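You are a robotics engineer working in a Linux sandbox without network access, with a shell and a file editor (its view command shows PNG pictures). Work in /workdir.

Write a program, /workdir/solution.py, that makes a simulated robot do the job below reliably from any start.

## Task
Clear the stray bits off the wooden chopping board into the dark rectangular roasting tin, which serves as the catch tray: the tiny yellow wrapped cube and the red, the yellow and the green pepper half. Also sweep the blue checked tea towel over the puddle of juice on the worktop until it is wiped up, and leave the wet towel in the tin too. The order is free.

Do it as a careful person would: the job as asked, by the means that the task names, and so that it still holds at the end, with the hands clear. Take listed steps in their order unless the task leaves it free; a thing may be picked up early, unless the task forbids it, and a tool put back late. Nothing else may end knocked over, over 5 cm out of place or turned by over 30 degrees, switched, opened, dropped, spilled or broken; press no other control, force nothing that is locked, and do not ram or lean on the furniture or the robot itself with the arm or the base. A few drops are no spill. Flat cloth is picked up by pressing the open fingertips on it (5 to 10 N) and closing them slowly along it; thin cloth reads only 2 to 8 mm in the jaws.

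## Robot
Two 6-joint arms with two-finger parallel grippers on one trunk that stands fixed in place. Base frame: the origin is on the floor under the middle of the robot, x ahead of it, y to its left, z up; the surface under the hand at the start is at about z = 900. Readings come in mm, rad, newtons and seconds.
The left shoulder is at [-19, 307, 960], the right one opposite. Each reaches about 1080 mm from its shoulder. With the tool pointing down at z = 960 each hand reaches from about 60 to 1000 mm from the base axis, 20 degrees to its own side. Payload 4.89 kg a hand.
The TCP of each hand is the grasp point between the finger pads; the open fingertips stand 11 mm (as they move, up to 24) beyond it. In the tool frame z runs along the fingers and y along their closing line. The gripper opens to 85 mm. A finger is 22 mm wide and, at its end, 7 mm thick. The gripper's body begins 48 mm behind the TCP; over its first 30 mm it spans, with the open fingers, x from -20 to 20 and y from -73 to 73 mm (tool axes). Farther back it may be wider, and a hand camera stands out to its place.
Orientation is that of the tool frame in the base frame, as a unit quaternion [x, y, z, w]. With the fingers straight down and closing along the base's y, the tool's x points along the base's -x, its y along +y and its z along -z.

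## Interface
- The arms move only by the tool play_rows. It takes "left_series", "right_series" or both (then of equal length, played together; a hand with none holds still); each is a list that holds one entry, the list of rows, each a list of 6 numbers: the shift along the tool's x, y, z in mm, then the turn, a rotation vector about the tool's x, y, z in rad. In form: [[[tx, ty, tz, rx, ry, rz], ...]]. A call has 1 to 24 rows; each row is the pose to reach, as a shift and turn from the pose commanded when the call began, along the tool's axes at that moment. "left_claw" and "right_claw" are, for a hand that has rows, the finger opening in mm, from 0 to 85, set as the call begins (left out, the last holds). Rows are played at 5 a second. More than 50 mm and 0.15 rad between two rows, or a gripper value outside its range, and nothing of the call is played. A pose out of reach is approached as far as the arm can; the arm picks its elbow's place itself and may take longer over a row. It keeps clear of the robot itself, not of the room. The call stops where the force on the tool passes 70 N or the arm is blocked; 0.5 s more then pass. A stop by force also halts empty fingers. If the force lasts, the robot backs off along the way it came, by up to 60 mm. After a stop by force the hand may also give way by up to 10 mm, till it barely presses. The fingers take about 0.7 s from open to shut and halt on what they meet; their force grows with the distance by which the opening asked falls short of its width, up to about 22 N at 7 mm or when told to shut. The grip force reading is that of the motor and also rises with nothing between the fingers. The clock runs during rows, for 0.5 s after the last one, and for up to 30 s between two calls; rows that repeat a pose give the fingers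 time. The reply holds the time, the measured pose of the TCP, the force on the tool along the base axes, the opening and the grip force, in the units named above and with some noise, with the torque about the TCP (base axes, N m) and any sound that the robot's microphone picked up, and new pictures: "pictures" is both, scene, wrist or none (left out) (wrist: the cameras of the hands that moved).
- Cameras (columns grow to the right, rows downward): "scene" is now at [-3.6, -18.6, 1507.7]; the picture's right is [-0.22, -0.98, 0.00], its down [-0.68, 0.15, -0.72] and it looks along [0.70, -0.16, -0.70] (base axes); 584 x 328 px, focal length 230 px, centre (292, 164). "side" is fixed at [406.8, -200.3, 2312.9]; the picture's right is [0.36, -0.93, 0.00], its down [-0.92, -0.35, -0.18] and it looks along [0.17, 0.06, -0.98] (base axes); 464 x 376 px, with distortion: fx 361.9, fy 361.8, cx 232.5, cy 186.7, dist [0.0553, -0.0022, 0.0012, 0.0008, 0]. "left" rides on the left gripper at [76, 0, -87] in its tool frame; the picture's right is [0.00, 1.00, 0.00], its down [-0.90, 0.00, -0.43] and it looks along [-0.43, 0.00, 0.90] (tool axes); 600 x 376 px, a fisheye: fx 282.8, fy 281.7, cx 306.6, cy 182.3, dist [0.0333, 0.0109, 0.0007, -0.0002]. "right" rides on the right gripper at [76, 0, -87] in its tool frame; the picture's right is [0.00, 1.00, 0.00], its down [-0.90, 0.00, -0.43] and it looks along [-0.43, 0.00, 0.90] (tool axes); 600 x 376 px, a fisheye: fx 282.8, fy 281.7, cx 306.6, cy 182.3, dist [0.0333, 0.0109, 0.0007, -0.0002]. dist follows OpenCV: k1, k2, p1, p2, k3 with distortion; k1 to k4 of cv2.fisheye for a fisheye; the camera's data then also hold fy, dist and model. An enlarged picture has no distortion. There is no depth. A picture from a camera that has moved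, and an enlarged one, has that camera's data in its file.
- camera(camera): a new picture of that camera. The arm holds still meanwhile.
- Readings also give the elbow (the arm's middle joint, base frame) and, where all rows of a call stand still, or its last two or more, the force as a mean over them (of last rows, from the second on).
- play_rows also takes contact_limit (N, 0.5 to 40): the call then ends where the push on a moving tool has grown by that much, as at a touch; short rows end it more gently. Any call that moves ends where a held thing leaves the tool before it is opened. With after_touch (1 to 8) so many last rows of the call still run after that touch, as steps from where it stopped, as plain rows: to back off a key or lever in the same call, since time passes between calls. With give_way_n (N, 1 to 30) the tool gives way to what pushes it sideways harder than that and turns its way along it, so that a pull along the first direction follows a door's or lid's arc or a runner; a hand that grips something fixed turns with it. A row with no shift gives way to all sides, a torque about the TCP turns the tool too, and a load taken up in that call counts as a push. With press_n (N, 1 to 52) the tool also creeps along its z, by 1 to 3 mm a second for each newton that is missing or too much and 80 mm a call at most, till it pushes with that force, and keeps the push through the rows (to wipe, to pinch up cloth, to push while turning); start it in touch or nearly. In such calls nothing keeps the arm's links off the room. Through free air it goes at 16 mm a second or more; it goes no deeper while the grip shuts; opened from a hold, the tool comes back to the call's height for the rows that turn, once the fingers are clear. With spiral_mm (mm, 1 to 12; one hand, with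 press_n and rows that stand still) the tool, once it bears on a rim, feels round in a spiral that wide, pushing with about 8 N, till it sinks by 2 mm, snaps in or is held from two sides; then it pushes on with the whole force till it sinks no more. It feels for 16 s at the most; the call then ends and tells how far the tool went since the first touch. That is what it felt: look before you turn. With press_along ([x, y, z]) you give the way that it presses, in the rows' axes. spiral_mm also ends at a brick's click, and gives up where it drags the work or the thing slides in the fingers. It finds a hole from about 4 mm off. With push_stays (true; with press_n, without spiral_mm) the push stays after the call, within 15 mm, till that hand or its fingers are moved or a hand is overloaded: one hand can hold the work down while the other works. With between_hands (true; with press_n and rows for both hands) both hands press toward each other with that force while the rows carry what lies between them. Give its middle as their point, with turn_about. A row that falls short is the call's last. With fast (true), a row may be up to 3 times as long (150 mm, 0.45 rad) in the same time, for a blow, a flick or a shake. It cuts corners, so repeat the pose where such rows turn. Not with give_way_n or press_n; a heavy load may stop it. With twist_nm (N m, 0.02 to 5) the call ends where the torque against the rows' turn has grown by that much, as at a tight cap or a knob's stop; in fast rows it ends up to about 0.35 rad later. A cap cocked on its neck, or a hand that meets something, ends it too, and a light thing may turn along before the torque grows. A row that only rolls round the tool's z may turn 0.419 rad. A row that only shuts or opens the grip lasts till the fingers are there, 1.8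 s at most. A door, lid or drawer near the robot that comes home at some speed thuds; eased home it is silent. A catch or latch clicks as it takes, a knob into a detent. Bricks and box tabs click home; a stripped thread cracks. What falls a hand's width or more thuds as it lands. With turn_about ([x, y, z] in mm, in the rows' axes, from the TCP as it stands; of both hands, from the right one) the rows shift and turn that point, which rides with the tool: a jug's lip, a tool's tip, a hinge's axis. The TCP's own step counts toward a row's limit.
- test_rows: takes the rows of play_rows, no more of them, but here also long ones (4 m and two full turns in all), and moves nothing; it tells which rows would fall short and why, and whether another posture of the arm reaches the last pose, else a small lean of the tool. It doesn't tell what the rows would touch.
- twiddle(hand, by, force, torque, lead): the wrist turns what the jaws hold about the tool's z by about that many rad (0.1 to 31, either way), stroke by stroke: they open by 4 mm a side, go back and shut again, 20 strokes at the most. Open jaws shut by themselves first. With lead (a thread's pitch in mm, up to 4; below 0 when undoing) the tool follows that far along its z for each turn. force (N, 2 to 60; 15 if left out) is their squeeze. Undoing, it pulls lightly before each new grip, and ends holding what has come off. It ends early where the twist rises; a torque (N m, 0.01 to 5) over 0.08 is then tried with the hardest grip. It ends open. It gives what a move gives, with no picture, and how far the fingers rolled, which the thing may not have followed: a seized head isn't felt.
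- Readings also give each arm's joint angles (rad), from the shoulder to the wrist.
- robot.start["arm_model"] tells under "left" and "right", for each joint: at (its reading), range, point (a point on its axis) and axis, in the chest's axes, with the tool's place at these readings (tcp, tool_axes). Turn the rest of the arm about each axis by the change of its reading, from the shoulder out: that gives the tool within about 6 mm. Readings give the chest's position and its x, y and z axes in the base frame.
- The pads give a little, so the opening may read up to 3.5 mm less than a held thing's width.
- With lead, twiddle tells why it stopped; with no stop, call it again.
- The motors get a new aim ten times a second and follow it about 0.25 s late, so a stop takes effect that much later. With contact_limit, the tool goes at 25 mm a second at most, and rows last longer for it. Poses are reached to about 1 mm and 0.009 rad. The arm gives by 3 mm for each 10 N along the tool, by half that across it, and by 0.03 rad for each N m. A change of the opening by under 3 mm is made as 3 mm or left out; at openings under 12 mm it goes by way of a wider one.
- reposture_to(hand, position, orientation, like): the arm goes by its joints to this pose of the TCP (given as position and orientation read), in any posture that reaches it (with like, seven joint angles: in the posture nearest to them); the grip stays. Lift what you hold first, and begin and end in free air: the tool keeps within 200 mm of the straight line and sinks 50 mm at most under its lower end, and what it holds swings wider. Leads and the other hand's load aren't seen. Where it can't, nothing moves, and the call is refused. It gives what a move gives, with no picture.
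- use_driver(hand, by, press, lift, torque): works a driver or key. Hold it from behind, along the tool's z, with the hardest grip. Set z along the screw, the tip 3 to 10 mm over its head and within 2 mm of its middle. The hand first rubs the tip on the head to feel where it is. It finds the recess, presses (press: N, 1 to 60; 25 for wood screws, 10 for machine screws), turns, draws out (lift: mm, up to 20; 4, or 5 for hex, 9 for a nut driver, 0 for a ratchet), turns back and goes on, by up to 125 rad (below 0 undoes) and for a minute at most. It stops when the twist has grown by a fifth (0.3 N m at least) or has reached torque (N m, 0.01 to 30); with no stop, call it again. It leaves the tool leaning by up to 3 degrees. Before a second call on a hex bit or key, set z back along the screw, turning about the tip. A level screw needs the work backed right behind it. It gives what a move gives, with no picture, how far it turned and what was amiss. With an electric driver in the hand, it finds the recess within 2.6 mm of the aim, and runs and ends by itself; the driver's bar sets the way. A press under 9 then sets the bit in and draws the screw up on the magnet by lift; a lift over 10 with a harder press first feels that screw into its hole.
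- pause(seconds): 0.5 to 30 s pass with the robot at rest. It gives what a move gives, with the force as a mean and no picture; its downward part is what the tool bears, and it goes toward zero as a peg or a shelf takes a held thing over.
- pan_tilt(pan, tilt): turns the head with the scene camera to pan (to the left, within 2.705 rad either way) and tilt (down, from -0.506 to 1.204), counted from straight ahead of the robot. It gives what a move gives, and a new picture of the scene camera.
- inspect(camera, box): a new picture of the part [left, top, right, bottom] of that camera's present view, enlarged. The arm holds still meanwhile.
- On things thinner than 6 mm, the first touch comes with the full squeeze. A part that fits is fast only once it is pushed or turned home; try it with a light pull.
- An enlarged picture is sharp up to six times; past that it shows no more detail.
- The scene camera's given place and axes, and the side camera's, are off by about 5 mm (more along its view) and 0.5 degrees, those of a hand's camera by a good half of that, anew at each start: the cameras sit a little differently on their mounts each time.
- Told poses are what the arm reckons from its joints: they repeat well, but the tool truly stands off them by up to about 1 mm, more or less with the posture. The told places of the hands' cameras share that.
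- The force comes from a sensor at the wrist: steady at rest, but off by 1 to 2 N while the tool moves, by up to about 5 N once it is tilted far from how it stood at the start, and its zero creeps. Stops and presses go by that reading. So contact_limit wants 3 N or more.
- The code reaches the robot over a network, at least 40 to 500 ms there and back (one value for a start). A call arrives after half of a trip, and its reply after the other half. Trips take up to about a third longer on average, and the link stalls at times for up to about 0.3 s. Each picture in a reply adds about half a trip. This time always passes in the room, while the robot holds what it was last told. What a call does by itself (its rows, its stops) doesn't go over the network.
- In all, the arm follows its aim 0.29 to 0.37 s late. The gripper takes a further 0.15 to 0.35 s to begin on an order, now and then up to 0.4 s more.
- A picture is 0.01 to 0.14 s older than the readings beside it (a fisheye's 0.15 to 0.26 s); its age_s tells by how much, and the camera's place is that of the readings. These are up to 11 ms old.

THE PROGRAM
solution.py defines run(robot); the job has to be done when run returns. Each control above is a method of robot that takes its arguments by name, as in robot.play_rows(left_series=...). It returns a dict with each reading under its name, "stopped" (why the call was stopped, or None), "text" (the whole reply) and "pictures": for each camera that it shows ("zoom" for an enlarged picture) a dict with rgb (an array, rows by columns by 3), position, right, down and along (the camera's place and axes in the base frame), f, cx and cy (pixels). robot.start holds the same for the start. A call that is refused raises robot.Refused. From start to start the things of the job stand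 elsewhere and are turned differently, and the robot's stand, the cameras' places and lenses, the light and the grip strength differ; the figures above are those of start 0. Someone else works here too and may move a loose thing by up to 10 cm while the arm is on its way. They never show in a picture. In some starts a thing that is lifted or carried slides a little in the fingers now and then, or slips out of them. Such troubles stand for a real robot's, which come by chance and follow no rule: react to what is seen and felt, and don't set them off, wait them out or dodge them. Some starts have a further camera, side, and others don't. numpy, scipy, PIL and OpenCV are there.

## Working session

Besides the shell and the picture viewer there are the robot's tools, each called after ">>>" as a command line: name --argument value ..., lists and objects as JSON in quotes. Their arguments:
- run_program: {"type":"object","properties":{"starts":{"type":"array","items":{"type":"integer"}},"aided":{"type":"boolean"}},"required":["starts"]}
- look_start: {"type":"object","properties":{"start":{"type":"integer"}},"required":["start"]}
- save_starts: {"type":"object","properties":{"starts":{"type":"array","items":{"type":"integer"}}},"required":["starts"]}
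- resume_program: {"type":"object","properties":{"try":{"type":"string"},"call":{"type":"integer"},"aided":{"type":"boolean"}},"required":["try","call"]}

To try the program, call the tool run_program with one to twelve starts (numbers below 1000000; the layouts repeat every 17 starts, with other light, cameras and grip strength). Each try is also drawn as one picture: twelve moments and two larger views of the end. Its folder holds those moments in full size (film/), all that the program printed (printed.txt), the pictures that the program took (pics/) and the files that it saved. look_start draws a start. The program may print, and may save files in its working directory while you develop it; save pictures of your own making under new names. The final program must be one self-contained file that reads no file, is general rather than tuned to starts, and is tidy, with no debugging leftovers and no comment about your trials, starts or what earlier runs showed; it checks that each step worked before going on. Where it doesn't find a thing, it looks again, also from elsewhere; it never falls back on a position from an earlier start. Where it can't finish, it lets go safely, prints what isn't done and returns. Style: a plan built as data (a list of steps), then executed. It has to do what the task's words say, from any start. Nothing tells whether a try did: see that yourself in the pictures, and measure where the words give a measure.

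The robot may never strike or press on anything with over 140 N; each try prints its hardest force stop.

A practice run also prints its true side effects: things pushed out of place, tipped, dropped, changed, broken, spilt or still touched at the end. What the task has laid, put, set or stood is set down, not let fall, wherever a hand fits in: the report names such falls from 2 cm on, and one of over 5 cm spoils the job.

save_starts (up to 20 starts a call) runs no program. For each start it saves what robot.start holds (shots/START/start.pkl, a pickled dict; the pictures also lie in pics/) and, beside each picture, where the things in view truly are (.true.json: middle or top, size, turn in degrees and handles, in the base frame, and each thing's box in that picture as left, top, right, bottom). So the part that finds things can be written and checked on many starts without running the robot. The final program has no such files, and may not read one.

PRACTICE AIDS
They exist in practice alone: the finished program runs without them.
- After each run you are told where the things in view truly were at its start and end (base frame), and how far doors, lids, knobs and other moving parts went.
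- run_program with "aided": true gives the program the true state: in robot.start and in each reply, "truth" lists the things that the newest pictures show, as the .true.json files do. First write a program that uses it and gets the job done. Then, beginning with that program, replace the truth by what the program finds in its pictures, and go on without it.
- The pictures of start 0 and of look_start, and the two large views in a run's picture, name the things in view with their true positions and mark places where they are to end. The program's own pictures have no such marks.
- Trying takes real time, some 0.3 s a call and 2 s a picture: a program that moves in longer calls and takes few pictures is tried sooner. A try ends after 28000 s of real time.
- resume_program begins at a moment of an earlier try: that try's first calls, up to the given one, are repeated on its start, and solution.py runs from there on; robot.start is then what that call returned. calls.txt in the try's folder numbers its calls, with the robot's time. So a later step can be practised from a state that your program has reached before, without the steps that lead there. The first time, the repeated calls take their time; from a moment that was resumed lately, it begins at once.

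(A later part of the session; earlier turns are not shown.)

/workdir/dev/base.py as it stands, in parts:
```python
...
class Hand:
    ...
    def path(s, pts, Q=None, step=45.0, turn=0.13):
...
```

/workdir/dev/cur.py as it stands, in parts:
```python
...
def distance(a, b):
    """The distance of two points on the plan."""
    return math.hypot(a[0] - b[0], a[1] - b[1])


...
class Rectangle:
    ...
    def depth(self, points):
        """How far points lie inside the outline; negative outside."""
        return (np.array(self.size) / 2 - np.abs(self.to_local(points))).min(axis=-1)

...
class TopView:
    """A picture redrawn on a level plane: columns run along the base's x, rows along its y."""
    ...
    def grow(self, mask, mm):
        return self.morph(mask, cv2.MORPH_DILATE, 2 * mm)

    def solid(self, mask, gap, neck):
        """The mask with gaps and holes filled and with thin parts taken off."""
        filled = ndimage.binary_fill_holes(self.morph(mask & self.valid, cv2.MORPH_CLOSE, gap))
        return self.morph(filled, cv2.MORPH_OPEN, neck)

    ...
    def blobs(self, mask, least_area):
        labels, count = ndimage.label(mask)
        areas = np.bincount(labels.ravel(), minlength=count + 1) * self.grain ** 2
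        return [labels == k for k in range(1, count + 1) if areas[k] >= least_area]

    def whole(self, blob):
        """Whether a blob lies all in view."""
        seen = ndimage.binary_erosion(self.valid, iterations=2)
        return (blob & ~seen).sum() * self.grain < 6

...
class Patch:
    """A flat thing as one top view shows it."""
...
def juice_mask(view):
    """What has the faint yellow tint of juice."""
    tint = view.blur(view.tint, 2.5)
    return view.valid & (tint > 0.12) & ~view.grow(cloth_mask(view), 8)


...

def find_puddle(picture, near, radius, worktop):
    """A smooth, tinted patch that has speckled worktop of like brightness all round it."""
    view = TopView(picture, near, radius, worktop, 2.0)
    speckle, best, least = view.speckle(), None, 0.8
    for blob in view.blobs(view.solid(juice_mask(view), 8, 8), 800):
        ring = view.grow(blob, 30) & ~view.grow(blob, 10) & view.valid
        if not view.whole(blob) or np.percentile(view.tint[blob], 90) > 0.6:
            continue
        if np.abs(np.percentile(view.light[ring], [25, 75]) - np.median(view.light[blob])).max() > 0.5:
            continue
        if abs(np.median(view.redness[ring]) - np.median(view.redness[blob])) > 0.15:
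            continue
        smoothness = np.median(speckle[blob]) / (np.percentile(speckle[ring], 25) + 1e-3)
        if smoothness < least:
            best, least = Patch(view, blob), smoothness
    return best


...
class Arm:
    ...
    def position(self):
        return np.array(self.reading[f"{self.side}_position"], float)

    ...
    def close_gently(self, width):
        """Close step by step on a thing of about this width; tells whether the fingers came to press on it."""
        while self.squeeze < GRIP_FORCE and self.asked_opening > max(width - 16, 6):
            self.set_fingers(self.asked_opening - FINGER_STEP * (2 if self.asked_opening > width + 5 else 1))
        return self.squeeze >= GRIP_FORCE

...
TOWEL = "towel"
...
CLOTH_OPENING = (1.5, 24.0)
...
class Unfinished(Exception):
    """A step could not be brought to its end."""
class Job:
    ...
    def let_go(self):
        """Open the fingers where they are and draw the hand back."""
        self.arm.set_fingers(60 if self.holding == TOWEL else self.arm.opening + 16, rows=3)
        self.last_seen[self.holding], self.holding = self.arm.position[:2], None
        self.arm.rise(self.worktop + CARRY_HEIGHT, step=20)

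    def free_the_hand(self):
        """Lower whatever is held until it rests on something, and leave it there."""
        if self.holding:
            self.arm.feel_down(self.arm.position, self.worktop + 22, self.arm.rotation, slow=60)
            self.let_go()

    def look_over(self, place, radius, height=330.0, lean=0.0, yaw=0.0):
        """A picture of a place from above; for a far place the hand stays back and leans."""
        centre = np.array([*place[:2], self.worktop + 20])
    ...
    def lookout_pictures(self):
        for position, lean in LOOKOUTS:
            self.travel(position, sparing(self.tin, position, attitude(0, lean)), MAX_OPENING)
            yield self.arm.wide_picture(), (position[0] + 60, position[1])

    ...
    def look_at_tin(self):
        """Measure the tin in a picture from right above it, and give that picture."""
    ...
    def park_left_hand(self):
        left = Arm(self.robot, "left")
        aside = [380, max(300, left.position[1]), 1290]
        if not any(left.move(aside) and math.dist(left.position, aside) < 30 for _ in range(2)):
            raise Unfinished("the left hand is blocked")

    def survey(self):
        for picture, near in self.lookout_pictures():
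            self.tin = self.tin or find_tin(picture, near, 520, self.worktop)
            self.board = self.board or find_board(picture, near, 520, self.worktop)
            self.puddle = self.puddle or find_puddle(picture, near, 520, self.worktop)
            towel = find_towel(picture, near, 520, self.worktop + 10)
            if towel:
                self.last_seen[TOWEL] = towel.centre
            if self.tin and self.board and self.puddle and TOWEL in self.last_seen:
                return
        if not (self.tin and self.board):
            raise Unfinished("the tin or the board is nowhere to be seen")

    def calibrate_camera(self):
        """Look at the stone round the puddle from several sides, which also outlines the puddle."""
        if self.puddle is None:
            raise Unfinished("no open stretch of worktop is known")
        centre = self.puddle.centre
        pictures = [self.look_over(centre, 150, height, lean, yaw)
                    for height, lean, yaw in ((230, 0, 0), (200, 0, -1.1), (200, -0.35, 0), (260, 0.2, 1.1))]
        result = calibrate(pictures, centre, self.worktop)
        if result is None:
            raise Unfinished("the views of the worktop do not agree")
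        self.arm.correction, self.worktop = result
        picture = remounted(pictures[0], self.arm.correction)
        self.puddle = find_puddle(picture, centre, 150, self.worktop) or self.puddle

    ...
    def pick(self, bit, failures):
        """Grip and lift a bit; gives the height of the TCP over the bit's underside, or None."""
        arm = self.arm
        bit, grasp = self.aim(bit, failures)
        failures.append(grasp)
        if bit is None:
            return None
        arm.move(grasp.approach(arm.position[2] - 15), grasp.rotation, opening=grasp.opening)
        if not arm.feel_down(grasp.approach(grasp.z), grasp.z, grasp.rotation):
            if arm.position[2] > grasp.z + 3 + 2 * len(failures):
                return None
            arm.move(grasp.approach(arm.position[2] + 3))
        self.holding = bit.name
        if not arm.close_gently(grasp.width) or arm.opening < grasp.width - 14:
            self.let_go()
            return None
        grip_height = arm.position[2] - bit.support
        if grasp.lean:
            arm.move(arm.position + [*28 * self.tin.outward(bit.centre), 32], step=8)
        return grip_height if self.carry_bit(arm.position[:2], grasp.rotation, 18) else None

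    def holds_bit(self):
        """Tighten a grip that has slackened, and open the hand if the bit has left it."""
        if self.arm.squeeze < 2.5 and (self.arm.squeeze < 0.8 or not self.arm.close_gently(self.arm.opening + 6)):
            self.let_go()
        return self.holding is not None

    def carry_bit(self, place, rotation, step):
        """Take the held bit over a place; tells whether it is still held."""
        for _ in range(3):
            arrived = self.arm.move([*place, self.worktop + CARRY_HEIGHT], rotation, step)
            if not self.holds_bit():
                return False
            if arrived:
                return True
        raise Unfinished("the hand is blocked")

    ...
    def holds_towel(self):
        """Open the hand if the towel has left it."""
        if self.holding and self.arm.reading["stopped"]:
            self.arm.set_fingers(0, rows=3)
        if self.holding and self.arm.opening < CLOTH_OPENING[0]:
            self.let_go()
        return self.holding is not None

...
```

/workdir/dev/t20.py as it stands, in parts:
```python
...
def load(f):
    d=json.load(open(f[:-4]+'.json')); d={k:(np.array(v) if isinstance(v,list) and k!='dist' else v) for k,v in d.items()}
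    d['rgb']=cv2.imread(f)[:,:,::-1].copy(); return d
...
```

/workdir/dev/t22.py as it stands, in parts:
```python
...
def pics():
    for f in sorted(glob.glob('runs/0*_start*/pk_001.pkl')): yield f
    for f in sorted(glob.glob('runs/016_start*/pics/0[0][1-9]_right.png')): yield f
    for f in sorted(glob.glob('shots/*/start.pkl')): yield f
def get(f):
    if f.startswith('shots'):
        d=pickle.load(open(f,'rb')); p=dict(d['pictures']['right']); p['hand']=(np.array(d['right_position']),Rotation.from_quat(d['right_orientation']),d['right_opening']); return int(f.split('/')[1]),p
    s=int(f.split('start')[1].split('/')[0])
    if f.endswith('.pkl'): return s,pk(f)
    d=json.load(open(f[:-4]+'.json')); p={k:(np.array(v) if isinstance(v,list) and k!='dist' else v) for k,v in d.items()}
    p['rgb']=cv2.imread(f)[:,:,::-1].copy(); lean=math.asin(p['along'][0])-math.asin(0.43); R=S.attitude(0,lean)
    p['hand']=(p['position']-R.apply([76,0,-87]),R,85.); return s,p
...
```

```bash
cd /workdir && python - <<'EOF'
def edit(p,pairs):
    s=open(p).read()
    for a,b in pairs:
        assert s.count(a)==1,(s.count(a),a); s=s.replace(a,b)
    open(p,'w').write(s)
edit('dev/p1_vision.py',[('''def find_puddle(picture, near, radius, worktop):
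    """A smooth, tinted patch that has speckled worktop of like brightness all round it."""
    view = TopView(picture, near, radius, worktop, 2.0)
    speckle, best, least = view.speckle(), None, 0.8
    for blob in view.blobs(view.solid(juice_mask(view), 8, 8), 800):
        ring = view.grow(blob, 30) & ~view.grow(blob, 10) & view.valid
        if not view.whole(blob) or np.percentile(view.tint[blob], 90) > 0.6:
            continue
''','''def find_puddle(picture, near, radius, worktop, boxes):
    """The largest smooth, tinted patch off the boxes that has speckled worktop of like brightness round it."""
    view = TopView(picture, near, radius, worktop, 2.0)
    speckle = view.speckle()
    for blob in sorted(view.blobs(view.solid(juice_mask(view), 8, 8), 800), key=np.sum, reverse=True):
        patch, ring = Patch(view, blob), view.grow(blob, 30) & ~view.grow(blob, 10) & view.valid
        if any(box.depth(patch.centre) > -25 for box in boxes):
            continue
        if not view.whole(blob) or np.percentile(view.tint[blob], 90) > 0.6:
            continue
'''),('''        smoothness = np.median(speckle[blob]) / (np.percentile(speckle[ring], 25) + 1e-3)
        if smoothness < least:
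            best, least = Patch(view, blob), smoothness
    return best
''','''        if np.median(speckle[blob]) < 0.6 * np.percentile(speckle[ring], 25):
            return patch
    return None
''')])
edit('dev/p2_job.py',[('''    def survey(self):
        for picture, near in self.lookout_pictures():
''','''    def survey(self):
        unsearched = []
        for picture, near in self.lookout_pictures():
'''),('''            self.puddle = self.puddle or find_puddle(picture, near, 520, self.worktop)
''','''            unsearched.append((picture, near))
            while self.tin and self.board and unsearched and not self.puddle:
                self.puddle = find_puddle(*unsearched.pop(0), 520, self.worktop, [self.tin, self.board])
'''),('''            if self.tin and self.board and self.puddle and TOWEL in self.last_seen:
''','''            if self.puddle and TOWEL in self.last_seen:
'''),('''find_puddle(picture, centre, 150, self.worktop) or self.puddle''','''find_puddle(picture, centre, 150, self.worktop, [self.tin, self.board]) or self.puddle''')])
EOF
cat dev/p1_vision.py dev/p2_job.py > dev/cur.py; awk 'length>120' dev/cur.py
cat > dev/t24.py <<'EOF'
import sys; sys.path.insert(0,'/workdir/dev')
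from t22 import *
OFF={2:(0,50),10:(0,50),8:(50,-100),13:(50,-100),16:(50,0)}
def work(f):
    s,p=get(f); o=np.array(OFF.get(s%17,(0,0))); c=np.array([410,-650])+o
    board=S.Rectangle(np.array([698.,-300])+o,math.radians(102),S.BOARD_SIZE); near=(p['hand'][0][0]+60,p['hand'][0][1])
    r=[S.find_puddle(p,near,520,900.,b) for b in ([board],[])]
    return f,['none' if x is None else 'ok' if S.distance(x.centre,c)<25 else 'WRONG' for x in r]
if __name__=='__main__':
    from collections import Counter
    R=Pool(4).map(work,list(pics())); print(Counter(tuple(r) for f,r in R)); print([(f[:27],r) for f,r in R if r[0]!='ok'])
EOF
timeout 500 python dev/t24.py; python - <<'EOF'
import json,glob
for f in sorted(glob.glob('/workdir/shots/*/pics/*.true.json')):
    c=[t['centre'] for t in json.load(open(f))['things'] if t['name']=='plantain']
    if len(c)>1: print(f[9:],c); break
EOF
for s in 8 13 14 10; do echo "=== $s"; grep -B5 -A7 'pick -> None' runs/023_start$s/trace.txt | grep -v "pk \|inspect\|plan_grasp" | sed 's/q1 [-0-9.]* //; s/F \[[^]]*\] //' | cut -c1-150; done
```

```text
Counter({('ok', 'ok'): 89, ('none', 'none'): 7})
[('runs/016_start58/pics/006_r', ['none', 'none']), ('runs/016_start60/pics/006_r', ['none', 'none']), ('runs/016_start62/pics/006_r', ['none', 'none']), ('runs/016_start65/pics/006_r', ['none', 'none']), ('runs/016_start66/pics/006_r', ['none', 'none']), ('shots/12/start.pkl', ['none', 'none']), ('shots/29/start.pkl', ['none', 'none'])]
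=== 8
31 t 71.2 [665.5, -343.3, 944.7] yaw 51 op 13.3 g 0.1 {'claw': 13.7}  
32 t 73.0 [665.5, -343.3, 944.7] yaw 51 op 10.4 g 0.0 {'claw': 10.6}  
33 t 75.0 [665.5, -343.3, 944.7] yaw 51 op 7.5 g 0.1 {'claw': 7.5}  
34 t 77.2 [665.5, -343.3, 944.7] yaw 51 op 23.7 g 0.0 {'claw': 23.5}  
35 t 79.7 [664.9, -343.0, 1020.6] yaw 51 op 23.7 g 0.1   
   # pick -> None 
36 t 82.9 [665.7, -343.9, 1250.7] yaw 0 op 85.3 g 0.0 {'claw': 85.0}  
   # find_bits -> [yellow cube@[727.0, -365.0] a843, red pepper half@[691.0, -436.0] a3103, yellow pepper half@[775.0, -286.0] a4210, green pepper hal
38 t 86.8 [725.3, -365.3, 1045.4] yaw 51 op 48.4 g 0.1 {'claw': 48.4}  
--
69 t 156.0 [688.5, -438.7, 984.8] yaw -39 op 54.3 g 0.0 {'claw': 54.0}  
70 t 157.9 [688.5, -438.7, 984.9] yaw -39 op 51.2 g 0.1 {'claw': 50.9}  
71 t 159.8 [688.5, -438.7, 984.9] yaw -39 op 48.4 g 0.1 {'claw': 47.8}  
72 t 161.8 [688.5, -438.7, 984.9] yaw -39 op 64.5 g 0.1 {'claw': 64.4}  
73 t 163.9 [688.6, -438.6, 1020.5] yaw -39 op 64.5 g 0.0   
   # pick -> None 
74 t 166.9 [687.9, -437.9, 1250.2] yaw 0 op 85.3 g 0.0 {'claw': 85.0}  
   # find_bits -> [red pepper half@[697.0, -443.0] a3029, yellow pepper half@[774.0, -286.0] a4031, green pepper half@[822.0, -398.0] a4875] 
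76 t 170.8 [701.2, -435.2, 1045.7] yaw 33 op 85.3 g 0.1 {'claw': 84.8}  
=== 13
29 t 57.3 [658.3, -466.4, 944.8] yaw -21 op 25.4 g 0.1 {'claw': 25.0}  
30 t 58.9 [658.3, -466.4, 945.0] yaw -21 op 23.0 g 4.8 {'claw': 21.9}  
31 t 60.9 [657.3, -466.6, 1014.0] yaw -21 op 26.1 g 0.1  stopped in row 7 (right hand): the held thing left the tool 
32 t 62.6 [657.4, -466.7, 1013.9] yaw -21 op 42.1 g 0.0 {'claw': 42.1}  
33 t 63.8 [657.4, -466.4, 1020.1] yaw -21 op 42.1 g 0.2   
   # pick -> None 
34 t 66.5 [657.0, -466.5, 1250.6] yaw 0 op 85.0 g 0.1 {'claw': 85.0}  
   # find_bits -> [yellow cube@[656.0, -467.0] a598, red pepper half@[688.0, -378.0] a3121, yellow pepper half@[750.0, -282.0] a4197] 
36 t 70.2 [656.3, -468.6, 1045.3] yaw 66 op 57.3 g 0.1 {'claw': 57.2}  
--
66 t 128.4 [690.5, -380.2, 942.3] yaw 18 op 54.2 g 0.1 {'claw': 54.0}  
67 t 130.0 [690.5, -380.2, 942.3] yaw 18 op 51.1 g 0.1 {'claw': 50.9}  
68 t 131.6 [690.5, -380.2, 942.3] yaw 18 op 48.4 g 0.0 {'claw': 47.8}  
69 t 133.3 [690.5, -380.2, 942.3] yaw 18 op 64.4 g 0.0 {'claw': 64.4}  
70 t 135.5 [690.4, -380.1, 1021.1] yaw 18 op 64.4 g 0.0   
   # pick -> None 
71 t 138.2 [689.4, -380.0, 1249.8] yaw 0 op 85.0 g 0.1 {'claw': 85.0}  
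   # find_bits -> [red pepper half@[740.0, -455.0] a3104, yellow pepper half@[750.0, -281.0] a4165, green pepper half@[821.0, -397.0] a4818] 
73 t 142.4 [737.7, -451.0, 1045.8] yaw 81 op 85.0 g 0.0 {'claw': 85.0}  
=== 14
51 t 98.4 [594.4, -209.7, 945.1] yaw 21 op 63.2 g 0.0 {'claw': 62.8}  
52 t 100.0 [594.2, -210.0, 946.3] yaw 21 op 55.9 g 19.8 {'claw': 59.7}  
53 t 100.6 [593.8, -209.8, 947.9] yaw 21 op 60.4 g 0.1  stopped in row 1 (right hand): the held thing left the tool 
54 t 102.3 [593.8, -209.8, 948.4] yaw 21 op 76.3 g 0.1 {'claw': 76.4}  
55 t 104.4 [593.7, -210.0, 1022.3] yaw 21 op 76.3 g 0.1   
   # pick -> None 
56 t 107.2 [594.0, -209.7, 1252.0] yaw 0 op 85.2 g 0.0 {'claw': 85.0}  
   # find_bits -> [yellow cube@[429.0, -338.0] a914, red pepper half@[589.0, -207.0] a3041, yellow pepper half@[680.0, -233.0] a4273] 
58 t 110.3 [593.9, -204.8, 1047.2] yaw -18 op 85.2 g 0.0 {'claw': 85.0}  
=== 10
   # find_bits -> [red pepper half@[628.0, -220.0] a3083] 
42 t 80.5 [631.3, -221.5, 1031.0] yaw 66 op 85.2 g 0.0 {'claw': 85.0}  
43 t 84.5 [632.4, -221.3, 958.3] yaw 66 op 85.2 g 0.5 {'contact': 4} stopped in row 6 (right hand): TOUCH 
   # pick -> None 
44 t 86.4 [631.6, -222.0, 1021.3] yaw 66 op 85.2 g 0.1   
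45 t 89.7 [628.3, -220.3, 1250.6] yaw 0 op 85.2 g 0.1 {'claw': 85.0}  
   # find_bits -> [red pepper half@[673.0, -273.0] a3172, yellow pepper half@[680.0, -129.0] a4148, green pepper half@[772.0, -247.0] a4887] 
47 t 93.0 [666.4, -272.0, 1045.6] yaw -51 op 85.2 g 0.1 {'claw': 84.4}  
```

```bash
cd /workdir; sed -n '/== put the red/,/pick -> None/p' runs/023_start8/trace.txt | grep -v "(pk \|inspect" | sed 's/q1 [-0-9.]* //' | cut -c1-160; sed -n '/== put the red/,/pick -> [0-9]/p' runs/023_start14/trace.txt | grep -v "(pk \|inspect" | sed 's/q1 [-0-9.]* //' | cut -c1-160;  sed -n '/== put the red/,/pick -> None/p' runs/023_start14/trace.txt | grep "(pk"
```

```text
== put the red pepper half in the tin
56 t 130.3 [690.7, -436.2, 1250.7] yaw 0 F [-0.5, 0.3, -0.2] op 84.8 g 0.1 {'claw': 85.0}  
   # find_bits -> [red pepper half@[691.0, -435.0] a3067, yellow pepper half@[774.0, -286.0] a4031, green pepper half@[822.0, -398.0] a4860] 
   # plan_grasp -> Grasp([688.8, -437.9], yaw -39, lean 0.0, w 62.8, z 943.1, cost 21) 
58 t 134.2 [689.4, -438.4, 1046.0] yaw -39 F [-0.1, -0.2, 0.8] op 84.8 g 0.1 {'claw': 84.8}  
   # find_bits -> [red pepper half@[692.0, -435.0] a3119] 
   # plan_grasp -> Grasp([689.4, -438.3], yaw -39, lean 0.0, w 63.4, z 942.9, cost 23) 
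60 t 136.3 [689.5, -438.2, 1030.8] yaw -39 F [0.2, 0.0, 0.3] op 84.8 g 0.0 {'claw': 85.0}  
61 t 141.7 [688.7, -439.0, 942.8] yaw -39 F [0.0, 0.0, 0.3] op 84.8 g 0.2 {'contact': 4}  
62 t 143.3 [688.7, -438.9, 942.7] yaw -39 F [0.4, -0.2, 0.5] op 78.8 g 0.1 {'claw': 78.8}  
63 t 144.9 [688.7, -438.9, 942.7] yaw -39 F [0.1, -0.2, 0.5] op 72.8 g 0.0 {'claw': 72.6}  
64 t 146.3 [688.7, -438.9, 942.7] yaw -39 F [0.2, -0.1, 0.4] op 66.8 g 0.2 {'claw': 66.4}  
65 t 148.2 [688.7, -438.9, 942.7] yaw -39 F [0.2, 0.1, 0.8] op 64.0 g 0.0 {'claw': 63.3}  
66 t 150.1 [688.7, -438.9, 942.8] yaw -39 F [0.1, 0.1, 0.7] op 61.1 g 0.0 {'claw': 60.2}  
67 t 152.3 [688.7, -438.8, 942.9] yaw -39 F [0.5, 0.4, 0.9] op 59.3 g 6.5 {'claw': 57.1} stopped in row 1 (right hand): the held thing left the tool 
68 t 154.1 [688.5, -438.7, 984.9] yaw -39 F [-0.2, 0.1, 0.2] op 59.5 g 2.1  stopped in row 5 (right hand): the held thing left the tool 
69 t 156.0 [688.5, -438.7, 984.8] yaw -39 F [-0.1, 0.1, -0.2] op 54.3 g 0.0 {'claw': 54.0}  
70 t 157.9 [688.5, -438.7, 984.9] yaw -39 F [0.0, -0.1, 0.0] op 51.2 g 0.1 {'claw': 50.9}  
71 t 159.8 [688.5, -438.7, 984.9] yaw -39 F [0.0, 0.0, -0.1] op 48.4 g 0.1 {'claw': 47.8}  
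72 t 161.8 [688.5, -438.7, 984.9] yaw -39 F [0.1, -0.2, -0.2] op 64.5 g 0.1 {'claw': 64.4}  
73 t 163.9 [688.6, -438.6, 1020.5] yaw -39 F [0.1, 0.0, -0.1] op 64.5 g 0.0   
   # pick -> None 
== put the red pepper half in the tin
42 t 83.7 [589.1, -208.4, 1251.5] yaw 0 F [-0.4, 0.0, 0.1] op 85.2 g 0.0 {'claw': 85.0}  
   # find_bits -> [yellow cube@[429.0, -339.0] a910, red pepper half@[590.0, -208.0] a3103, yellow pepper half@[680.0, -233.0] a4313] 
   # plan_grasp -> Grasp([598.1, -207.8], yaw 21, lean 0.0, w 61.7, z 945.2, cost 24) 
44 t 86.8 [598.0, -207.3, 1047.6] yaw 21 F [-0.4, -0.1, 0.9] op 85.2 g 0.2 {'claw': 83.7}  
   # find_bits -> [red pepper half@[589.0, -209.0] a3148] 
   # plan_grasp -> Grasp([593.9, -209.6], yaw 21, lean 0.0, w 62.5, z 945.0, cost 25) 
46 t 88.2 [594.1, -209.9, 1032.0] yaw 21 F [-0.8, 0.2, 0.9] op 85.2 g 0.1 {'claw': 84.5}  
47 t 93.2 [594.2, -209.9, 946.0] yaw 21 F [-0.3, -0.2, -0.1] op 85.2 g 0.1 {'contact': 4}  
48 t 94.6 [594.2, -209.9, 946.0] yaw 21 F [-0.4, -0.2, 0.1] op 78.4 g 0.0 {'claw': 78.3}  
49 t 95.7 [594.2, -209.9, 946.0] yaw 21 F [-0.4, -0.5, -0.1] op 72.4 g 0.1 {'claw': 72.1}  
50 t 96.8 [594.2, -209.9, 946.1] yaw 21 F [-0.3, -0.2, 0.3] op 66.5 g 0.0 {'claw': 65.9}  
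51 t 98.4 [594.4, -209.7, 945.1] yaw 21 F [-0.3, 0.0, 0.1] op 63.2 g 0.0 {'claw': 62.8}  
52 t 100.0 [594.2, -210.0, 946.3] yaw 21 F [-0.4, -0.4, 2.9] op 55.9 g 19.8 {'claw': 59.7}  
53 t 100.6 [593.8, -209.8, 947.9] yaw 21 F [-0.4, -0.2, 0.1] op 60.4 g 0.1  stopped in row 1 (right hand): the held thing left the tool 
54 t 102.3 [593.8, -209.8, 948.4] yaw 21 F [0.0, 0.0, 0.0] op 76.3 g 0.1 {'claw': 76.4}  
55 t 104.4 [593.7, -210.0, 1022.3] yaw 21 F [-0.6, 0.5, 0.0] op 76.3 g 0.1   
   # pick -> None 
56 t 107.2 [594.0, -209.7, 1252.0] yaw 0 F [-0.2, -0.1, 0.1] op 85.2 g 0.0 {'claw': 85.0}  
   # find_bits -> [yellow cube@[429.0, -338.0] a914, red pepper half@[589.0, -207.0] a3041, yellow pepper half@[680.0, -233.0] a4273] 
   # plan_grasp -> Grasp([594.2, -204.2], yaw -18, lean 0.0, w 63.1, z 944.9, cost 25) 
58 t 110.3 [593.9, -204.8, 1047.2] yaw -18 F [-0.4, 0.0, 0.6] op 85.2 g 0.0 {'claw': 85.0}  
   # find_bits -> [red pepper half@[589.0, -208.0] a3034] 
   # plan_grasp -> Grasp([594.5, -205.1], yaw -18, lean 0.0, w 62.3, z 945.1, cost 25) 
60 t 111.7 [594.0, -204.9, 1032.9] yaw -18 F [-0.5, 0.1, 0.4] op 85.2 g 0.0 {'claw': 84.3}  
61 t 116.8 [594.6, -204.5, 944.3] yaw -18 F [-0.6, 0.1, 0.6] op 85.2 g 0.1 {'contact': 4}  
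62 t 118.1 [594.6, -204.5, 944.3] yaw -18 F [-0.7, 0.1, 0.4] op 78.4 g 0.0 {'claw': 78.1}  
63 t 119.2 [594.6, -204.5, 944.3] yaw -18 F [-0.7, 0.1, 0.5] op 72.4 g 0.0 {'claw': 71.9}  
64 t 120.9 [594.6, -204.5, 944.3] yaw -18 F [-0.6, 0.1, 0.3] op 66.5 g 0.2 {'claw': 65.7}  
65 t 122.5 [594.6, -204.5, 944.3] yaw -18 F [-0.5, 0.2, 0.4] op 63.2 g 0.0 {'claw': 62.6}  
66 t 124.0 [594.6, -204.5, 944.6] yaw -18 F [-0.6, 0.0, 0.6] op 60.4 g 3.5 {'claw': 59.5}  
67 t 125.4 [594.7, -204.6, 944.7] yaw -18 F [-0.8, -0.3, 1.7] op 59.2 g 9.1 {'claw': 56.4}  
68 t 127.7 [594.5, -204.6, 1022.6] yaw -18 F [-0.5, -0.4, -0.6] op 59.2 g 9.3   
   # pick -> 24.33 
   (pk 13)
   (pk 14)
```

```bash
cd /workdir && python - <<'EOF'
def edit(p,pairs):
    s=open(p).read()
    for a,b in pairs:
        assert s.count(a)==1,(s.count(a),a); s=s.replace(a,b)
    open(p,'w').write(s)
edit('dev/p2_job.py',[
('''    def free_the_hand(self):
''','''    def lose_hold(self, how):
        print(f"The {self.holding} {how}.")
        self.let_go()

    def free_the_hand(self):
'''),
('''            if arm.position[2] > grasp.z + 3 + 2 * len(failures):
                return None
''','''            if arm.position[2] > grasp.z + 3 + 2 * len(failures):
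                print(f"The fingers met something on the way down to the {bit.name}.")
                return None
'''),
('''arm.opening < grasp.width - 14:
            self.let_go()
''','''arm.opening < grasp.width - 14:
            self.lose_hold("was not caught by the fingers")
'''),
('''not self.arm.close_gently(self.arm.opening + 6)):
            self.let_go()
''','''not self.arm.close_gently(self.arm.opening + 6)):
            self.lose_hold("slipped out of the fingers")
'''),
('''            if not self.holds_bit():
                return False
            self.look_at_tin()
''','''            if not self.holds_bit():
                return False
            print(f"The {self.holding} was stopped above the tin's floor.")
            self.look_at_tin()
'''),
('''                return
            self.let_go()
        raise Unfinished("the towel could not be picked up")
''','''                return
            self.lose_hold("was not caught by the fingers")
        raise Unfinished("the towel could not be picked up")
'''),
('''self.arm.opening < CLOTH_OPENING[0]:
            self.let_go()
''','''self.arm.opening < CLOTH_OPENING[0]:
            self.lose_hold("slipped out of the fingers")
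'''),
])
EOF
cat dev/p1_vision.py dev/p2_job.py > dev/cur.py; cp dev/cur.py solution.py; cat >> solution.py <<'EOF'

def run(robot):
    job=Job(robot); job.park_left_hand()
    job.look_over((800,-300),200)
    tr=robot.camera(camera="right")["truth"]
    tr=tr.get("things",tr) if isinstance(tr,dict) else tr
    print([t["centre"] for t in tr if t["name"]=="plantain"])
EOF
```

```text
(no output)
```

>>> run_program --starts '[10]' --aided true

```text
start 10: the program ran to its end; ended at 7 s after 5 calls; force stops 0; side effects: none; picture: runs/024_start10/film.png
truly, at the start (base frame, mm): green pepper half middle [767.0, -245.0, 936.0], turned -148.0 degrees; roasting tin middle [369.0, -293.0, 932.0], turned -89.0 degrees; red pepper half middle [626.0, -223.0, 934.0], turned -46.0 degrees; yellow pepper half middle [681.0, -129.0, 933.0], turned -90.0 degrees; stock cube middle [620.0, -358.0, 923.0], turned -131.0 degrees; tea towel middle [690.0, -632.0, 903.0], its own corners [[853.0, -752.0, 901.0], [851.0, -747.0, 903.0], [844.0, -748.0, 904.0], [839.0, -748.0, 906.0]], 26% lying open; spring onion middle [380.0, 198.0, 904.0], turned -90.0 degrees; spring onion middle [452.0, 247.0, 904.0], turned -90.0 degrees; oil bowl middle [717.0, -394.0, 937.0], turned -90.0 degrees; spring onion middle [425.0, 314.0, 905.0], turned -90.0 degrees; sea bream middle [712.0, -2.0, 920.0]; chopping board middle [698.0, -250.0, 909.0], turned -78.0 degrees; sea bream middle [725.0, 90.0, 919.0]
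truly, at the end (base frame, mm): green pepper half middle [767.0, -245.0, 936.0], turned -148.0 degrees; roasting tin middle [369.0, -293.0, 932.0], turned -89.0 degrees; red pepper half middle [626.0, -223.0, 934.0], turned -46.0 degrees; yellow pepper half middle [681.0, -129.0, 933.0], turned -90.0 degrees; stock cube middle [620.0, -358.0, 923.0], turned -131.0 degrees; tea towel middle [690.0, -632.0, 903.0], its own corners [[853.0, -752.0, 901.0], [851.0, -747.0, 903.0], [844.0, -748.0, 904.0], [839.0, -748.0, 906.0]], 26% lying open; wrapped cucumber middle [876.0, -359.0, 937.0], turned -158.0 degrees; oil bowl middle [717.0, -394.0, 937.0], turned -90.0 degrees; yam middle [896.0, -180.0, 943.0], turned -95.0 degrees; chopping board middle [698.0, -250.0, 909.0], turned -78.0 degrees; lemon juice bottle middle [841.0, -74.0, 946.0], turned -79.0 degrees; plantain middle [986.0, -208.0, 937.0], turned -85.0 degrees; spring onion middle [425.0, 314.0, 905.0], turned -90.0 degrees; serving platter middle [951.0, -196.0, 910.0], turned -85.0 degrees; spring onion middle [452.0, 247.0, 904.0], turned -90.0 degrees; bottle cap middle [892.0, -63.0, 951.0], turned -79.0 degrees
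[[986.0, -208.0, 937.0]]
```

```bash
cd /workdir && cat dev/p1_vision.py dev/p2_job.py > solution.py && python -m py_compile solution.py && awk 'length>120' solution.py | wc -l && cp solution.py dev/solution_v025.py
```

```text
0
```

```bash
cd /workdir && cat dev/p1_vision.py dev/p2_job.py | cmp - solution.py && echo same && wc -l solution.py && cat solution.py | sed -n 1,420p
```

```text
same
1219 solution.py
"""Clear a chopping board into a roasting tin, wipe up a puddle and leave the towel in the tin.

The right hand does the work. Every picture is redrawn as a top view in base millimetres, in
which things are found by colour, texture and size. Lengths are in mm, angles in rad.
"""
import math
from contextlib import suppress
from dataclasses import dataclass
from functools import partial
from typing import Callable

import cv2
import numpy as np
from scipy import ndimage, optimize
from scipy.spatial.transform import Rotation

WORKTOP_Z = 900.0                       # first guess; measured once the camera is calibrated
BOARD_SIZE, BOARD_HEIGHT = (367.0, 248.0), 18.0
TIN_SIZE, TIN_HEIGHT, TIN_FLOOR = (350.0, 270.0), 65.0, 4.0
TIN_RIM, TIN_HANDLE = 8.0, 28.0
USUAL_STONE = (-0.8, 4.8)               # blueness and brightness of the worktop in ordinary light
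MAX_OPENING = 85.0
FINGER_WIDTH = 22.0
UNDER_RIM_LEAN = 0.5
CAMERA_AXES = ("right", "down", "along")


@dataclass(frozen=True)
class Kind:
    """What a bit looks like, and how high it is seen and held above what it lies on."""
    colour: str
    area: tuple
    length: tuple
    outline_height: float
    tip_height: float


CUBE = "yellow cube"
KINDS = {
    CUBE: Kind("wrapper", (450, 1500), (26, 50), 6.0, 2.5),
    "red pepper half": Kind("red", (1500, 4300), (54, 90), 25.0, 6.0),
    "yellow pepper half": Kind("yellow", (2400, 5400), (58, 94), 27.0, 6.0),
    "green pepper half": Kind("green", (2400, 6200), (62, 110), 26.0, 6.0),
}


# ------------------------------------------------------------------------------ geometry

def unit(angle):
    return np.array([math.cos(angle), math.sin(angle)])


def distance(a, b):
    """The distance of two points on the plan."""
    return math.hypot(a[0] - b[0], a[1] - b[1])


def half_turn(angle):
    """The angle of the same line within a quarter turn of zero."""
    return (angle + math.pi / 2) % math.pi - math.pi / 2


def attitude(yaw=0.0, lean=0.0):
    """Fingers down and closing along the base's y, then leant to point ahead, then turned."""
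    return Rotation.from_euler("ZY", [yaw, -lean]) * Rotation.from_quat([0, 1, 0, 0])


def tip_reach(opening):
    """How far the fingertips stand beyond the TCP at this opening."""
    return float(np.interp(opening, [0, 25, 40, 56, 72, 85], [24.5, 24, 22.8, 20.3, 16.2, 11]))


@dataclass
class Rectangle:
    centre: np.ndarray
    angle: float
    size: tuple

    @property
    def axes(self):
        return np.array([unit(self.angle), unit(self.angle + math.pi / 2)])

    def to_base(self, local):
        return self.centre + np.asarray(local) @ self.axes

    def to_local(self, points):
        return (np.asarray(points) - self.centre) @ self.axes.T

    def depth(self, points):
        """How far points lie inside the outline; negative outside."""
        return (np.array(self.size) / 2 - np.abs(self.to_local(points))).min(axis=-1)

    def outward(self, point):
        """The way out through the side that is nearest to a point."""
        local = self.to_local(point)
        axis = np.argmax(np.abs(local) - np.array(self.size) / 2)
        return self.axes[axis] * math.copysign(1, local[axis])

    def ends(self, gaps):
        """Points that lie by these gaps beyond either end of the second axis."""
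        return self.to_base([(across * self.size[0] / 2, side * (self.size[1] / 2 + gap))
                             for side in (-1, 1) for across in (-1, 0, 1) for gap in gaps])


def project(picture, points):
    """The columns and rows at which a camera shows points."""
    rays = np.asarray(points, float) - picture["position"]
    x, y, z = (rays @ picture[axis] for axis in CAMERA_AXES)
    if picture.get("model") == "fisheye":
        radius = np.hypot(x, y) + 1e-9
        angle = np.arctan2(radius, z)
        scale = angle * np.polyval([*picture["dist"][::-1], 1], angle ** 2) / radius
    else:
        scale = 1 / np.maximum(z, 1e-3)
    return (picture["f"] * x * scale + picture["cx"],
            picture.get("fy", picture["f"]) * y * scale + picture["cy"])


def hidden_by_hand(picture, points):
    """Which points the gripper hides from its own camera."""
    tcp, rotation, opening = picture["hand"]
    camera = (picture["position"] - tcp) @ rotation.as_matrix()
    rays = (points - picture["position"]) @ rotation.as_matrix()
    reach = (FINGER_WIDTH / 2 + 2 - camera[0]) / np.minimum(rays[..., 0], -1e-3)
    y, z = np.abs(camera[1] + reach * rays[..., 1]), camera[2] + reach * rays[..., 2]
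    finger = (y > 0.35 * opening - 4) & (y < opening / 2 + 16) & (z < tip_reach(opening) + 4)
    return finger | ((y > opening / 2) & (y < 90) & (z < -5)) | (z < -32)


class TopView:
    """A picture redrawn on a level plane: columns run along the base's x, rows along its y."""

    def __init__(self, picture, centre, radius, z, grain=1.0):
        self.z, self.grain, self.eye = z, grain, picture["position"]
        self.origin = np.asarray(centre[:2], float) - radius
        steps = np.arange(0, 2 * radius, grain)
        self.xy = self.origin + np.dstack(np.meshgrid(steps, steps))
        points = np.dstack([self.xy, np.full(self.xy.shape[:2], z)])
        u, v = (a.astype(np.float32) for a in project(picture, points))
        rgb = picture["rgb"].astype(np.float32)
        shrink = grain * picture["f"] / math.dist(self.eye, [*centre[:2], z])
        rgb = cv2.GaussianBlur(rgb, (0, 0), max(0.5, 0.45 * shrink))
        self.rgb = cv2.remap(rgb, u, v, cv2.INTER_LINEAR, borderMode=cv2.BORDER_REPLICATE)
        self.valid = (u > 1) & (v > 1) & (u < rgb.shape[1] - 2) & (v < rgb.shape[0] - 2)
        if picture.get("model") == "fisheye":
            self.valid &= np.hypot(u - picture["cx"], v - picture["cy"]) < 1.1 * picture["f"]
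        if "hand" in picture:
            self.valid &= ~hidden_by_hand(picture, points)
        red, self.light, blue = np.moveaxis(np.log(self.rgb + 6), 2, 0)
        self.redness, self.yellowness = red - self.light, self.light - blue
        # Stone, wood, metal and their shadows all have a tint near zero, in warm or cool light.
        self.tint = self.yellowness - 2 * self.redness
        if self.valid.any():
            self.tint -= np.median(self.tint[self.valid])

    def blur(self, image, mm):
        return cv2.GaussianBlur(image.astype(np.float32), (0, 0), mm / self.grain)

    def morph(self, mask, operation, mm):
        width = 2 * round(mm / self.grain / 2) + 1
        disc = cv2.getStructuringElement(cv2.MORPH_ELLIPSE, (width, width))
        return cv2.morphologyEx(mask.astype(np.uint8), operation, disc) > 0

    def grow(self, mask, mm):
        return self.morph(mask, cv2.MORPH_DILATE, 2 * mm)

    def solid(self, mask, gap, neck):
        """The mask with gaps and holes filled and with thin parts taken off."""
        filled = ndimage.binary_fill_holes(self.morph(mask & self.valid, cv2.MORPH_CLOSE, gap))
        return self.morph(filled, cv2.MORPH_OPEN, neck)

    def area(self, mask):
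        return float(mask.sum()) * self.grain ** 2

    def blobs(self, mask, least_area):
        labels, count = ndimage.label(mask)
        areas = np.bincount(labels.ravel(), minlength=count + 1) * self.grain ** 2
        return [labels == k for k in range(1, count + 1) if areas[k] >= least_area]

    def whole(self, blob):
        """Whether a blob lies all in view."""
        seen = ndimage.binary_erosion(self.valid, iterations=2)
        return (blob & ~seen).sum() * self.grain < 6

    def outline(self, blob):
        contours, _ = cv2.findContours(blob.astype(np.uint8), cv2.RETR_EXTERNAL, cv2.CHAIN_APPROX_NONE)
        return self.origin + max(contours, key=len)[:, 0] * self.grain

    def at_height(self, points, z):
        """Where points of this view truly are if they lie at another height."""
        return self.eye[:2] + (points - self.eye[:2]) * (self.eye[2] - z) / (self.eye[2] - self.z)

    def shown_at(self, points, z):
        """Where this view shows points that lie at another height."""
        return self.eye[:2] + (points - self.eye[:2]) * (self.eye[2] - self.z) / (self.eye[2] - z)

    def sample(self, image, points):
        columns, rows = np.moveaxis((points - self.origin) / self.grain, -1, 0)
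        return ndimage.map_coordinates(np.asarray(image, np.float32), [rows, columns], order=1, mode="nearest")

    def room(self, free):
        """The distance to the nearest place that is not free; negative within such places."""
        return self.grain * (ndimage.distance_transform_edt(free) - ndimage.distance_transform_edt(~free))

    def speckle(self):
        """The usual fine contrast round each place: high on granite, low on smooth things."""
        fine = np.abs(self.light - self.blur(self.light, 4))
        window = 2 * round(7 / self.grain) + 1
        return cv2.medianBlur(np.clip(fine * 1000, 0, 255).astype(np.uint8), window) / 1000


# ------------------------------------------------------------------------------ finding things

def fit_box(view, feature, size, height, step):
    """The box with its top in the view's plane within whose outline a feature rises by about a step.

    Gives its rectangle and how much of the outline is borne out, from 0 to 1.
    """
    rise = np.dstack(np.gradient(view.blur(feature, 3))[::-1]) * 8 / (view.grain * step)
    rise /= np.sqrt(1 + (rise ** 2).sum(axis=2, keepdims=True))
    rise[view.grow(~view.valid, 8)] = 0
    edges = [(np.roll([side * size[axis] / 2, along], axis), np.roll([-side, 0.0], axis))
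             for axis in (0, 1) for side in (-1, 1)
             for along in np.arange(20 - size[1 - axis] / 2, size[1 - axis] / 2 - 19, 4)]
    places, normals = (np.array(part) for part in zip(*edges))
    middle = view.xy.mean(axis=(0, 1))

    def silhouette(box):
        top, inward = box.to_base(places), normals @ box.axes
        foot = view.shown_at(top, view.z - height)
        return np.where(((foot - top) * inward).sum(axis=1, keepdims=True) < 0, foot, top), inward

    def best_place(angle):
        points, inward = silhouette(Rectangle(middle, angle, size))
        cells = np.round((points - middle) / view.grain).astype(int)
        half = np.abs(cells).max()
        kernel = np.zeros((2 * half + 1, 2 * half + 1, 2), np.float32)
        np.add.at(kernel, (cells[:, 1] + half, cells[:, 0] + half), inward)
        score = sum(cv2.filter2D(rise[..., k], -1, kernel[..., k], borderType=cv2.BORDER_CONSTANT)
                    for k in (0, 1))
        return score.max(), *view.xy.reshape(-1, 2)[score.argmax()], angle

    def misfit(guess):
        points, inward = silhouette(Rectangle(guess[:2], guess[2] / 200, size))
        return -sum(view.sample(rise[..., k], points) @ inward[:, k] for k in (0, 1)) / len(points)

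    _, x, y, angle = max(best_place(angle) for angle in np.radians(np.arange(0, 180, 3)))
    start = np.array([x, y, 200 * angle])
    result = optimize.minimize(misfit, start, method="Nelder-Mead",
                               options={"initial_simplex": start + 4 * np.eye(4, 3), "xatol": 0.2})
    return Rectangle(result.x[:2], result.x[2] / 200 % math.pi, size), -result.fun


def stands_out(view, feature, box, step):
    """Whether a feature is clearly higher just inside a rectangle than round it."""
    depth = box.depth(view.xy)
    inside, around = (view.valid & (np.abs(depth - middle) < 15) for middle in (20, -30))
    return inside.any() and around.any() and np.median(feature[inside]) > np.median(feature[around]) + step


def find_tin(picture, near, radius, worktop):
    view = TopView(picture, near, radius, worktop + TIN_HEIGHT, 3.0)
    rim, quality = fit_box(view, -view.light, tuple(side - TIN_RIM for side in TIN_SIZE), TIN_HEIGHT, 0.5)
    if quality < 0.3 or not stands_out(view, -view.light, rim, 0.25):
        return None
    return Rectangle(rim.centre, rim.angle, TIN_SIZE)


def find_board(picture, near, radius, worktop):
    view = TopView(picture, near, radius, worktop + BOARD_HEIGHT, 3.0)
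    warmth = view.redness + view.yellowness
    board, quality = fit_box(view, warmth, BOARD_SIZE, 0.0, 0.3)
    return board if quality > 0.3 and stands_out(view, warmth, board, 0.2) else None


@dataclass
class Patch:
    """A flat thing as one top view shows it."""
    view: TopView
    mask: np.ndarray

    @property
    def points(self):
        return self.view.xy[self.mask]

    @property
    def centre(self):
        return self.points.mean(axis=0)

    @property
    def angle(self):
        """The direction of its long side."""
        _, (width, height), degrees = cv2.minAreaRect(self.view.outline(self.mask).astype(np.float32))
        return half_turn(math.radians(degrees + (90 if width < height else 0)))


def cloth_mask(view):
    """What is checked with blue, judged against the stone; where glare lights it up, a paler blue will do."""
    blueness = -2 * view.yellowness - view.redness
    stone = view.valid & (view.speckle() > 0.035) & (blueness < -0.3)
    usual = np.median([blueness[stone], view.light[stone]], axis=1) if view.area(stone) > 5000 else USUAL_STONE
    blueness, bright = blueness - usual[0], view.light > usual[1] - 0.55
    cloth = view.solid(view.morph(blueness > np.where(bright, 0.88, 1.1), cv2.MORPH_OPEN, 7), 30, 14)
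    return ndimage.binary_propagation(cloth & view.morph(blueness > 1.25, cv2.MORPH_OPEN, 7), mask=cloth)


def find_towel(picture, near, radius, z):
    view = TopView(picture, near, radius, z, 2.0)
    blobs = view.blobs(cloth_mask(view), 8000)
    return Patch(view, max(blobs, key=np.sum)) if blobs else None


def juice_mask(view):
    """What has the faint yellow tint of juice."""
    tint = view.blur(view.tint, 2.5)
    return view.valid & (tint > 0.12) & ~view.grow(cloth_mask(view), 8)


def juice_left(picture, puddle):
    """How many square millimetres of a puddle are still wet; None if its place is not in plain view."""
    view = TopView(picture, puddle.centre, 120, puddle.view.z, 2.0)
    place = puddle.view.sample(puddle.mask, view.xy) > 0.5
    if (place & (~view.valid | view.grow(cloth_mask(view), 8))).sum() > 0.03 * place.sum():
        return None
    return view.area(view.morph(juice_mask(view), cv2.MORPH_OPEN, 4) & view.grow(place, 15))


def find_puddle(picture, near, radius, worktop, boxes):
    """The largest smooth, tinted patch off the boxes that has speckled worktop of like brightness round it."""
    view = TopView(picture, near, radius, worktop, 2.0)
    speckle = view.speckle()
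    for blob in sorted(view.blobs(view.solid(juice_mask(view), 8, 8), 800), key=np.sum, reverse=True):
        patch, ring = Patch(view, blob), view.grow(blob, 30) & ~view.grow(blob, 10) & view.valid
        if any(box.depth(patch.centre) > -25 for box in boxes):
            continue
        if not view.whole(blob) or np.percentile(view.tint[blob], 90) > 0.6:
            continue
        if np.abs(np.percentile(view.light[ring], [25, 75]) - np.median(view.light[blob])).max() > 0.5:
            continue
        if abs(np.median(view.redness[ring]) - np.median(view.redness[blob])) > 0.15:
            continue
        if np.median(speckle[blob]) < 0.6 * np.percentile(speckle[ring], 25):
            return patch
    return None


@dataclass
class Bit:
    name: str
    view: TopView
    mask: np.ndarray
    outline: np.ndarray
    centre: np.ndarray
    support: float
    full_size: bool                     # else it has tumbled, is partly hidden or only resembles the bit


def colour_masks(view):
    """For each colour of the bits, the solid shapes that have it."""
    tint = np.where(view.yellowness > 0, view.tint, 0)
    vivid = tint > 0.4
    mostly_green = view.blur(vivid & (view.redness < 0.1), 6) > 0.5 * view.blur(vivid, 6)
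    masks = {
        "red": view.solid((view.tint < -0.6) & (view.redness > 0.55), 5, 9),
        "green": view.solid((tint > 0.55) & mostly_green, 5, 15),
        "yellow": view.solid(vivid & ~mostly_green, 5, 21),
    }
    large = np.zeros_like(view.valid)
    for mask in masks.values():
        for blob in view.blobs(mask, KINDS[CUBE].area[1]):
            large |= blob
    masks["wrapper"] = view.solid((tint > 0.3) & ~view.grow(large, 3), 17, 7)
    return masks


def find_bits(view, support_at):
    """Everything in a view that has the colour and size of one of the bits."""
    masks = colour_masks(view)
    bits = []
    for name, kind in KINDS.items():
        for blob in view.blobs(masks[kind.colour], 0.6 * kind.area[0]):
            support = support_at(view.at_height(view.xy[blob].mean(axis=0), view.z + kind.outline_height))
            outline = view.at_height(view.outline(blob), support + kind.outline_height)
            polygon = outline.astype(np.float32)
            area, length = cv2.contourArea(polygon), 2 * cv2.minEnclosingCircle(polygon)[1]
            if not (0.6 * kind.area[0] < area < kind.area[1] and 0.8 * kind.length[0] < length < kind.length[1]):
                continue
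            if not view.whole(blob) or area < 0.85 * cv2.contourArea(cv2.convexHull(polygon)):
                continue
            if name == CUBE and np.percentile(view.tint[blob], 90) < 0.5:
                continue
            centre = view.at_height(view.xy[blob].mean(axis=0), support + kind.outline_height)
            full_size = area > kind.area[0] and length > kind.length[0]
            bits.append(Bit(name, view, blob, outline, centre, support, full_size))
    return bits


@dataclass
class Grasp:
    centre: np.ndarray
    yaw: float
    lean: float
    width: float
    opening: float
    z: float
    cost: float

    @property
    def rotation(self):
        return attitude(self.yaw, self.lean)

    def approach(self, z):
        """The TCP at a height on its way in along the fingers."""
        return np.array([*self.centre - unit(self.yaw) * math.tan(self.lean) * (z - self.z + 12), z])


def room_round(bit, board):
    """Maps of the room to other things and to anything that is not bare board."""
    view = bit.view
    own = view.grow(bit.mask, 6) | ~view.valid
```

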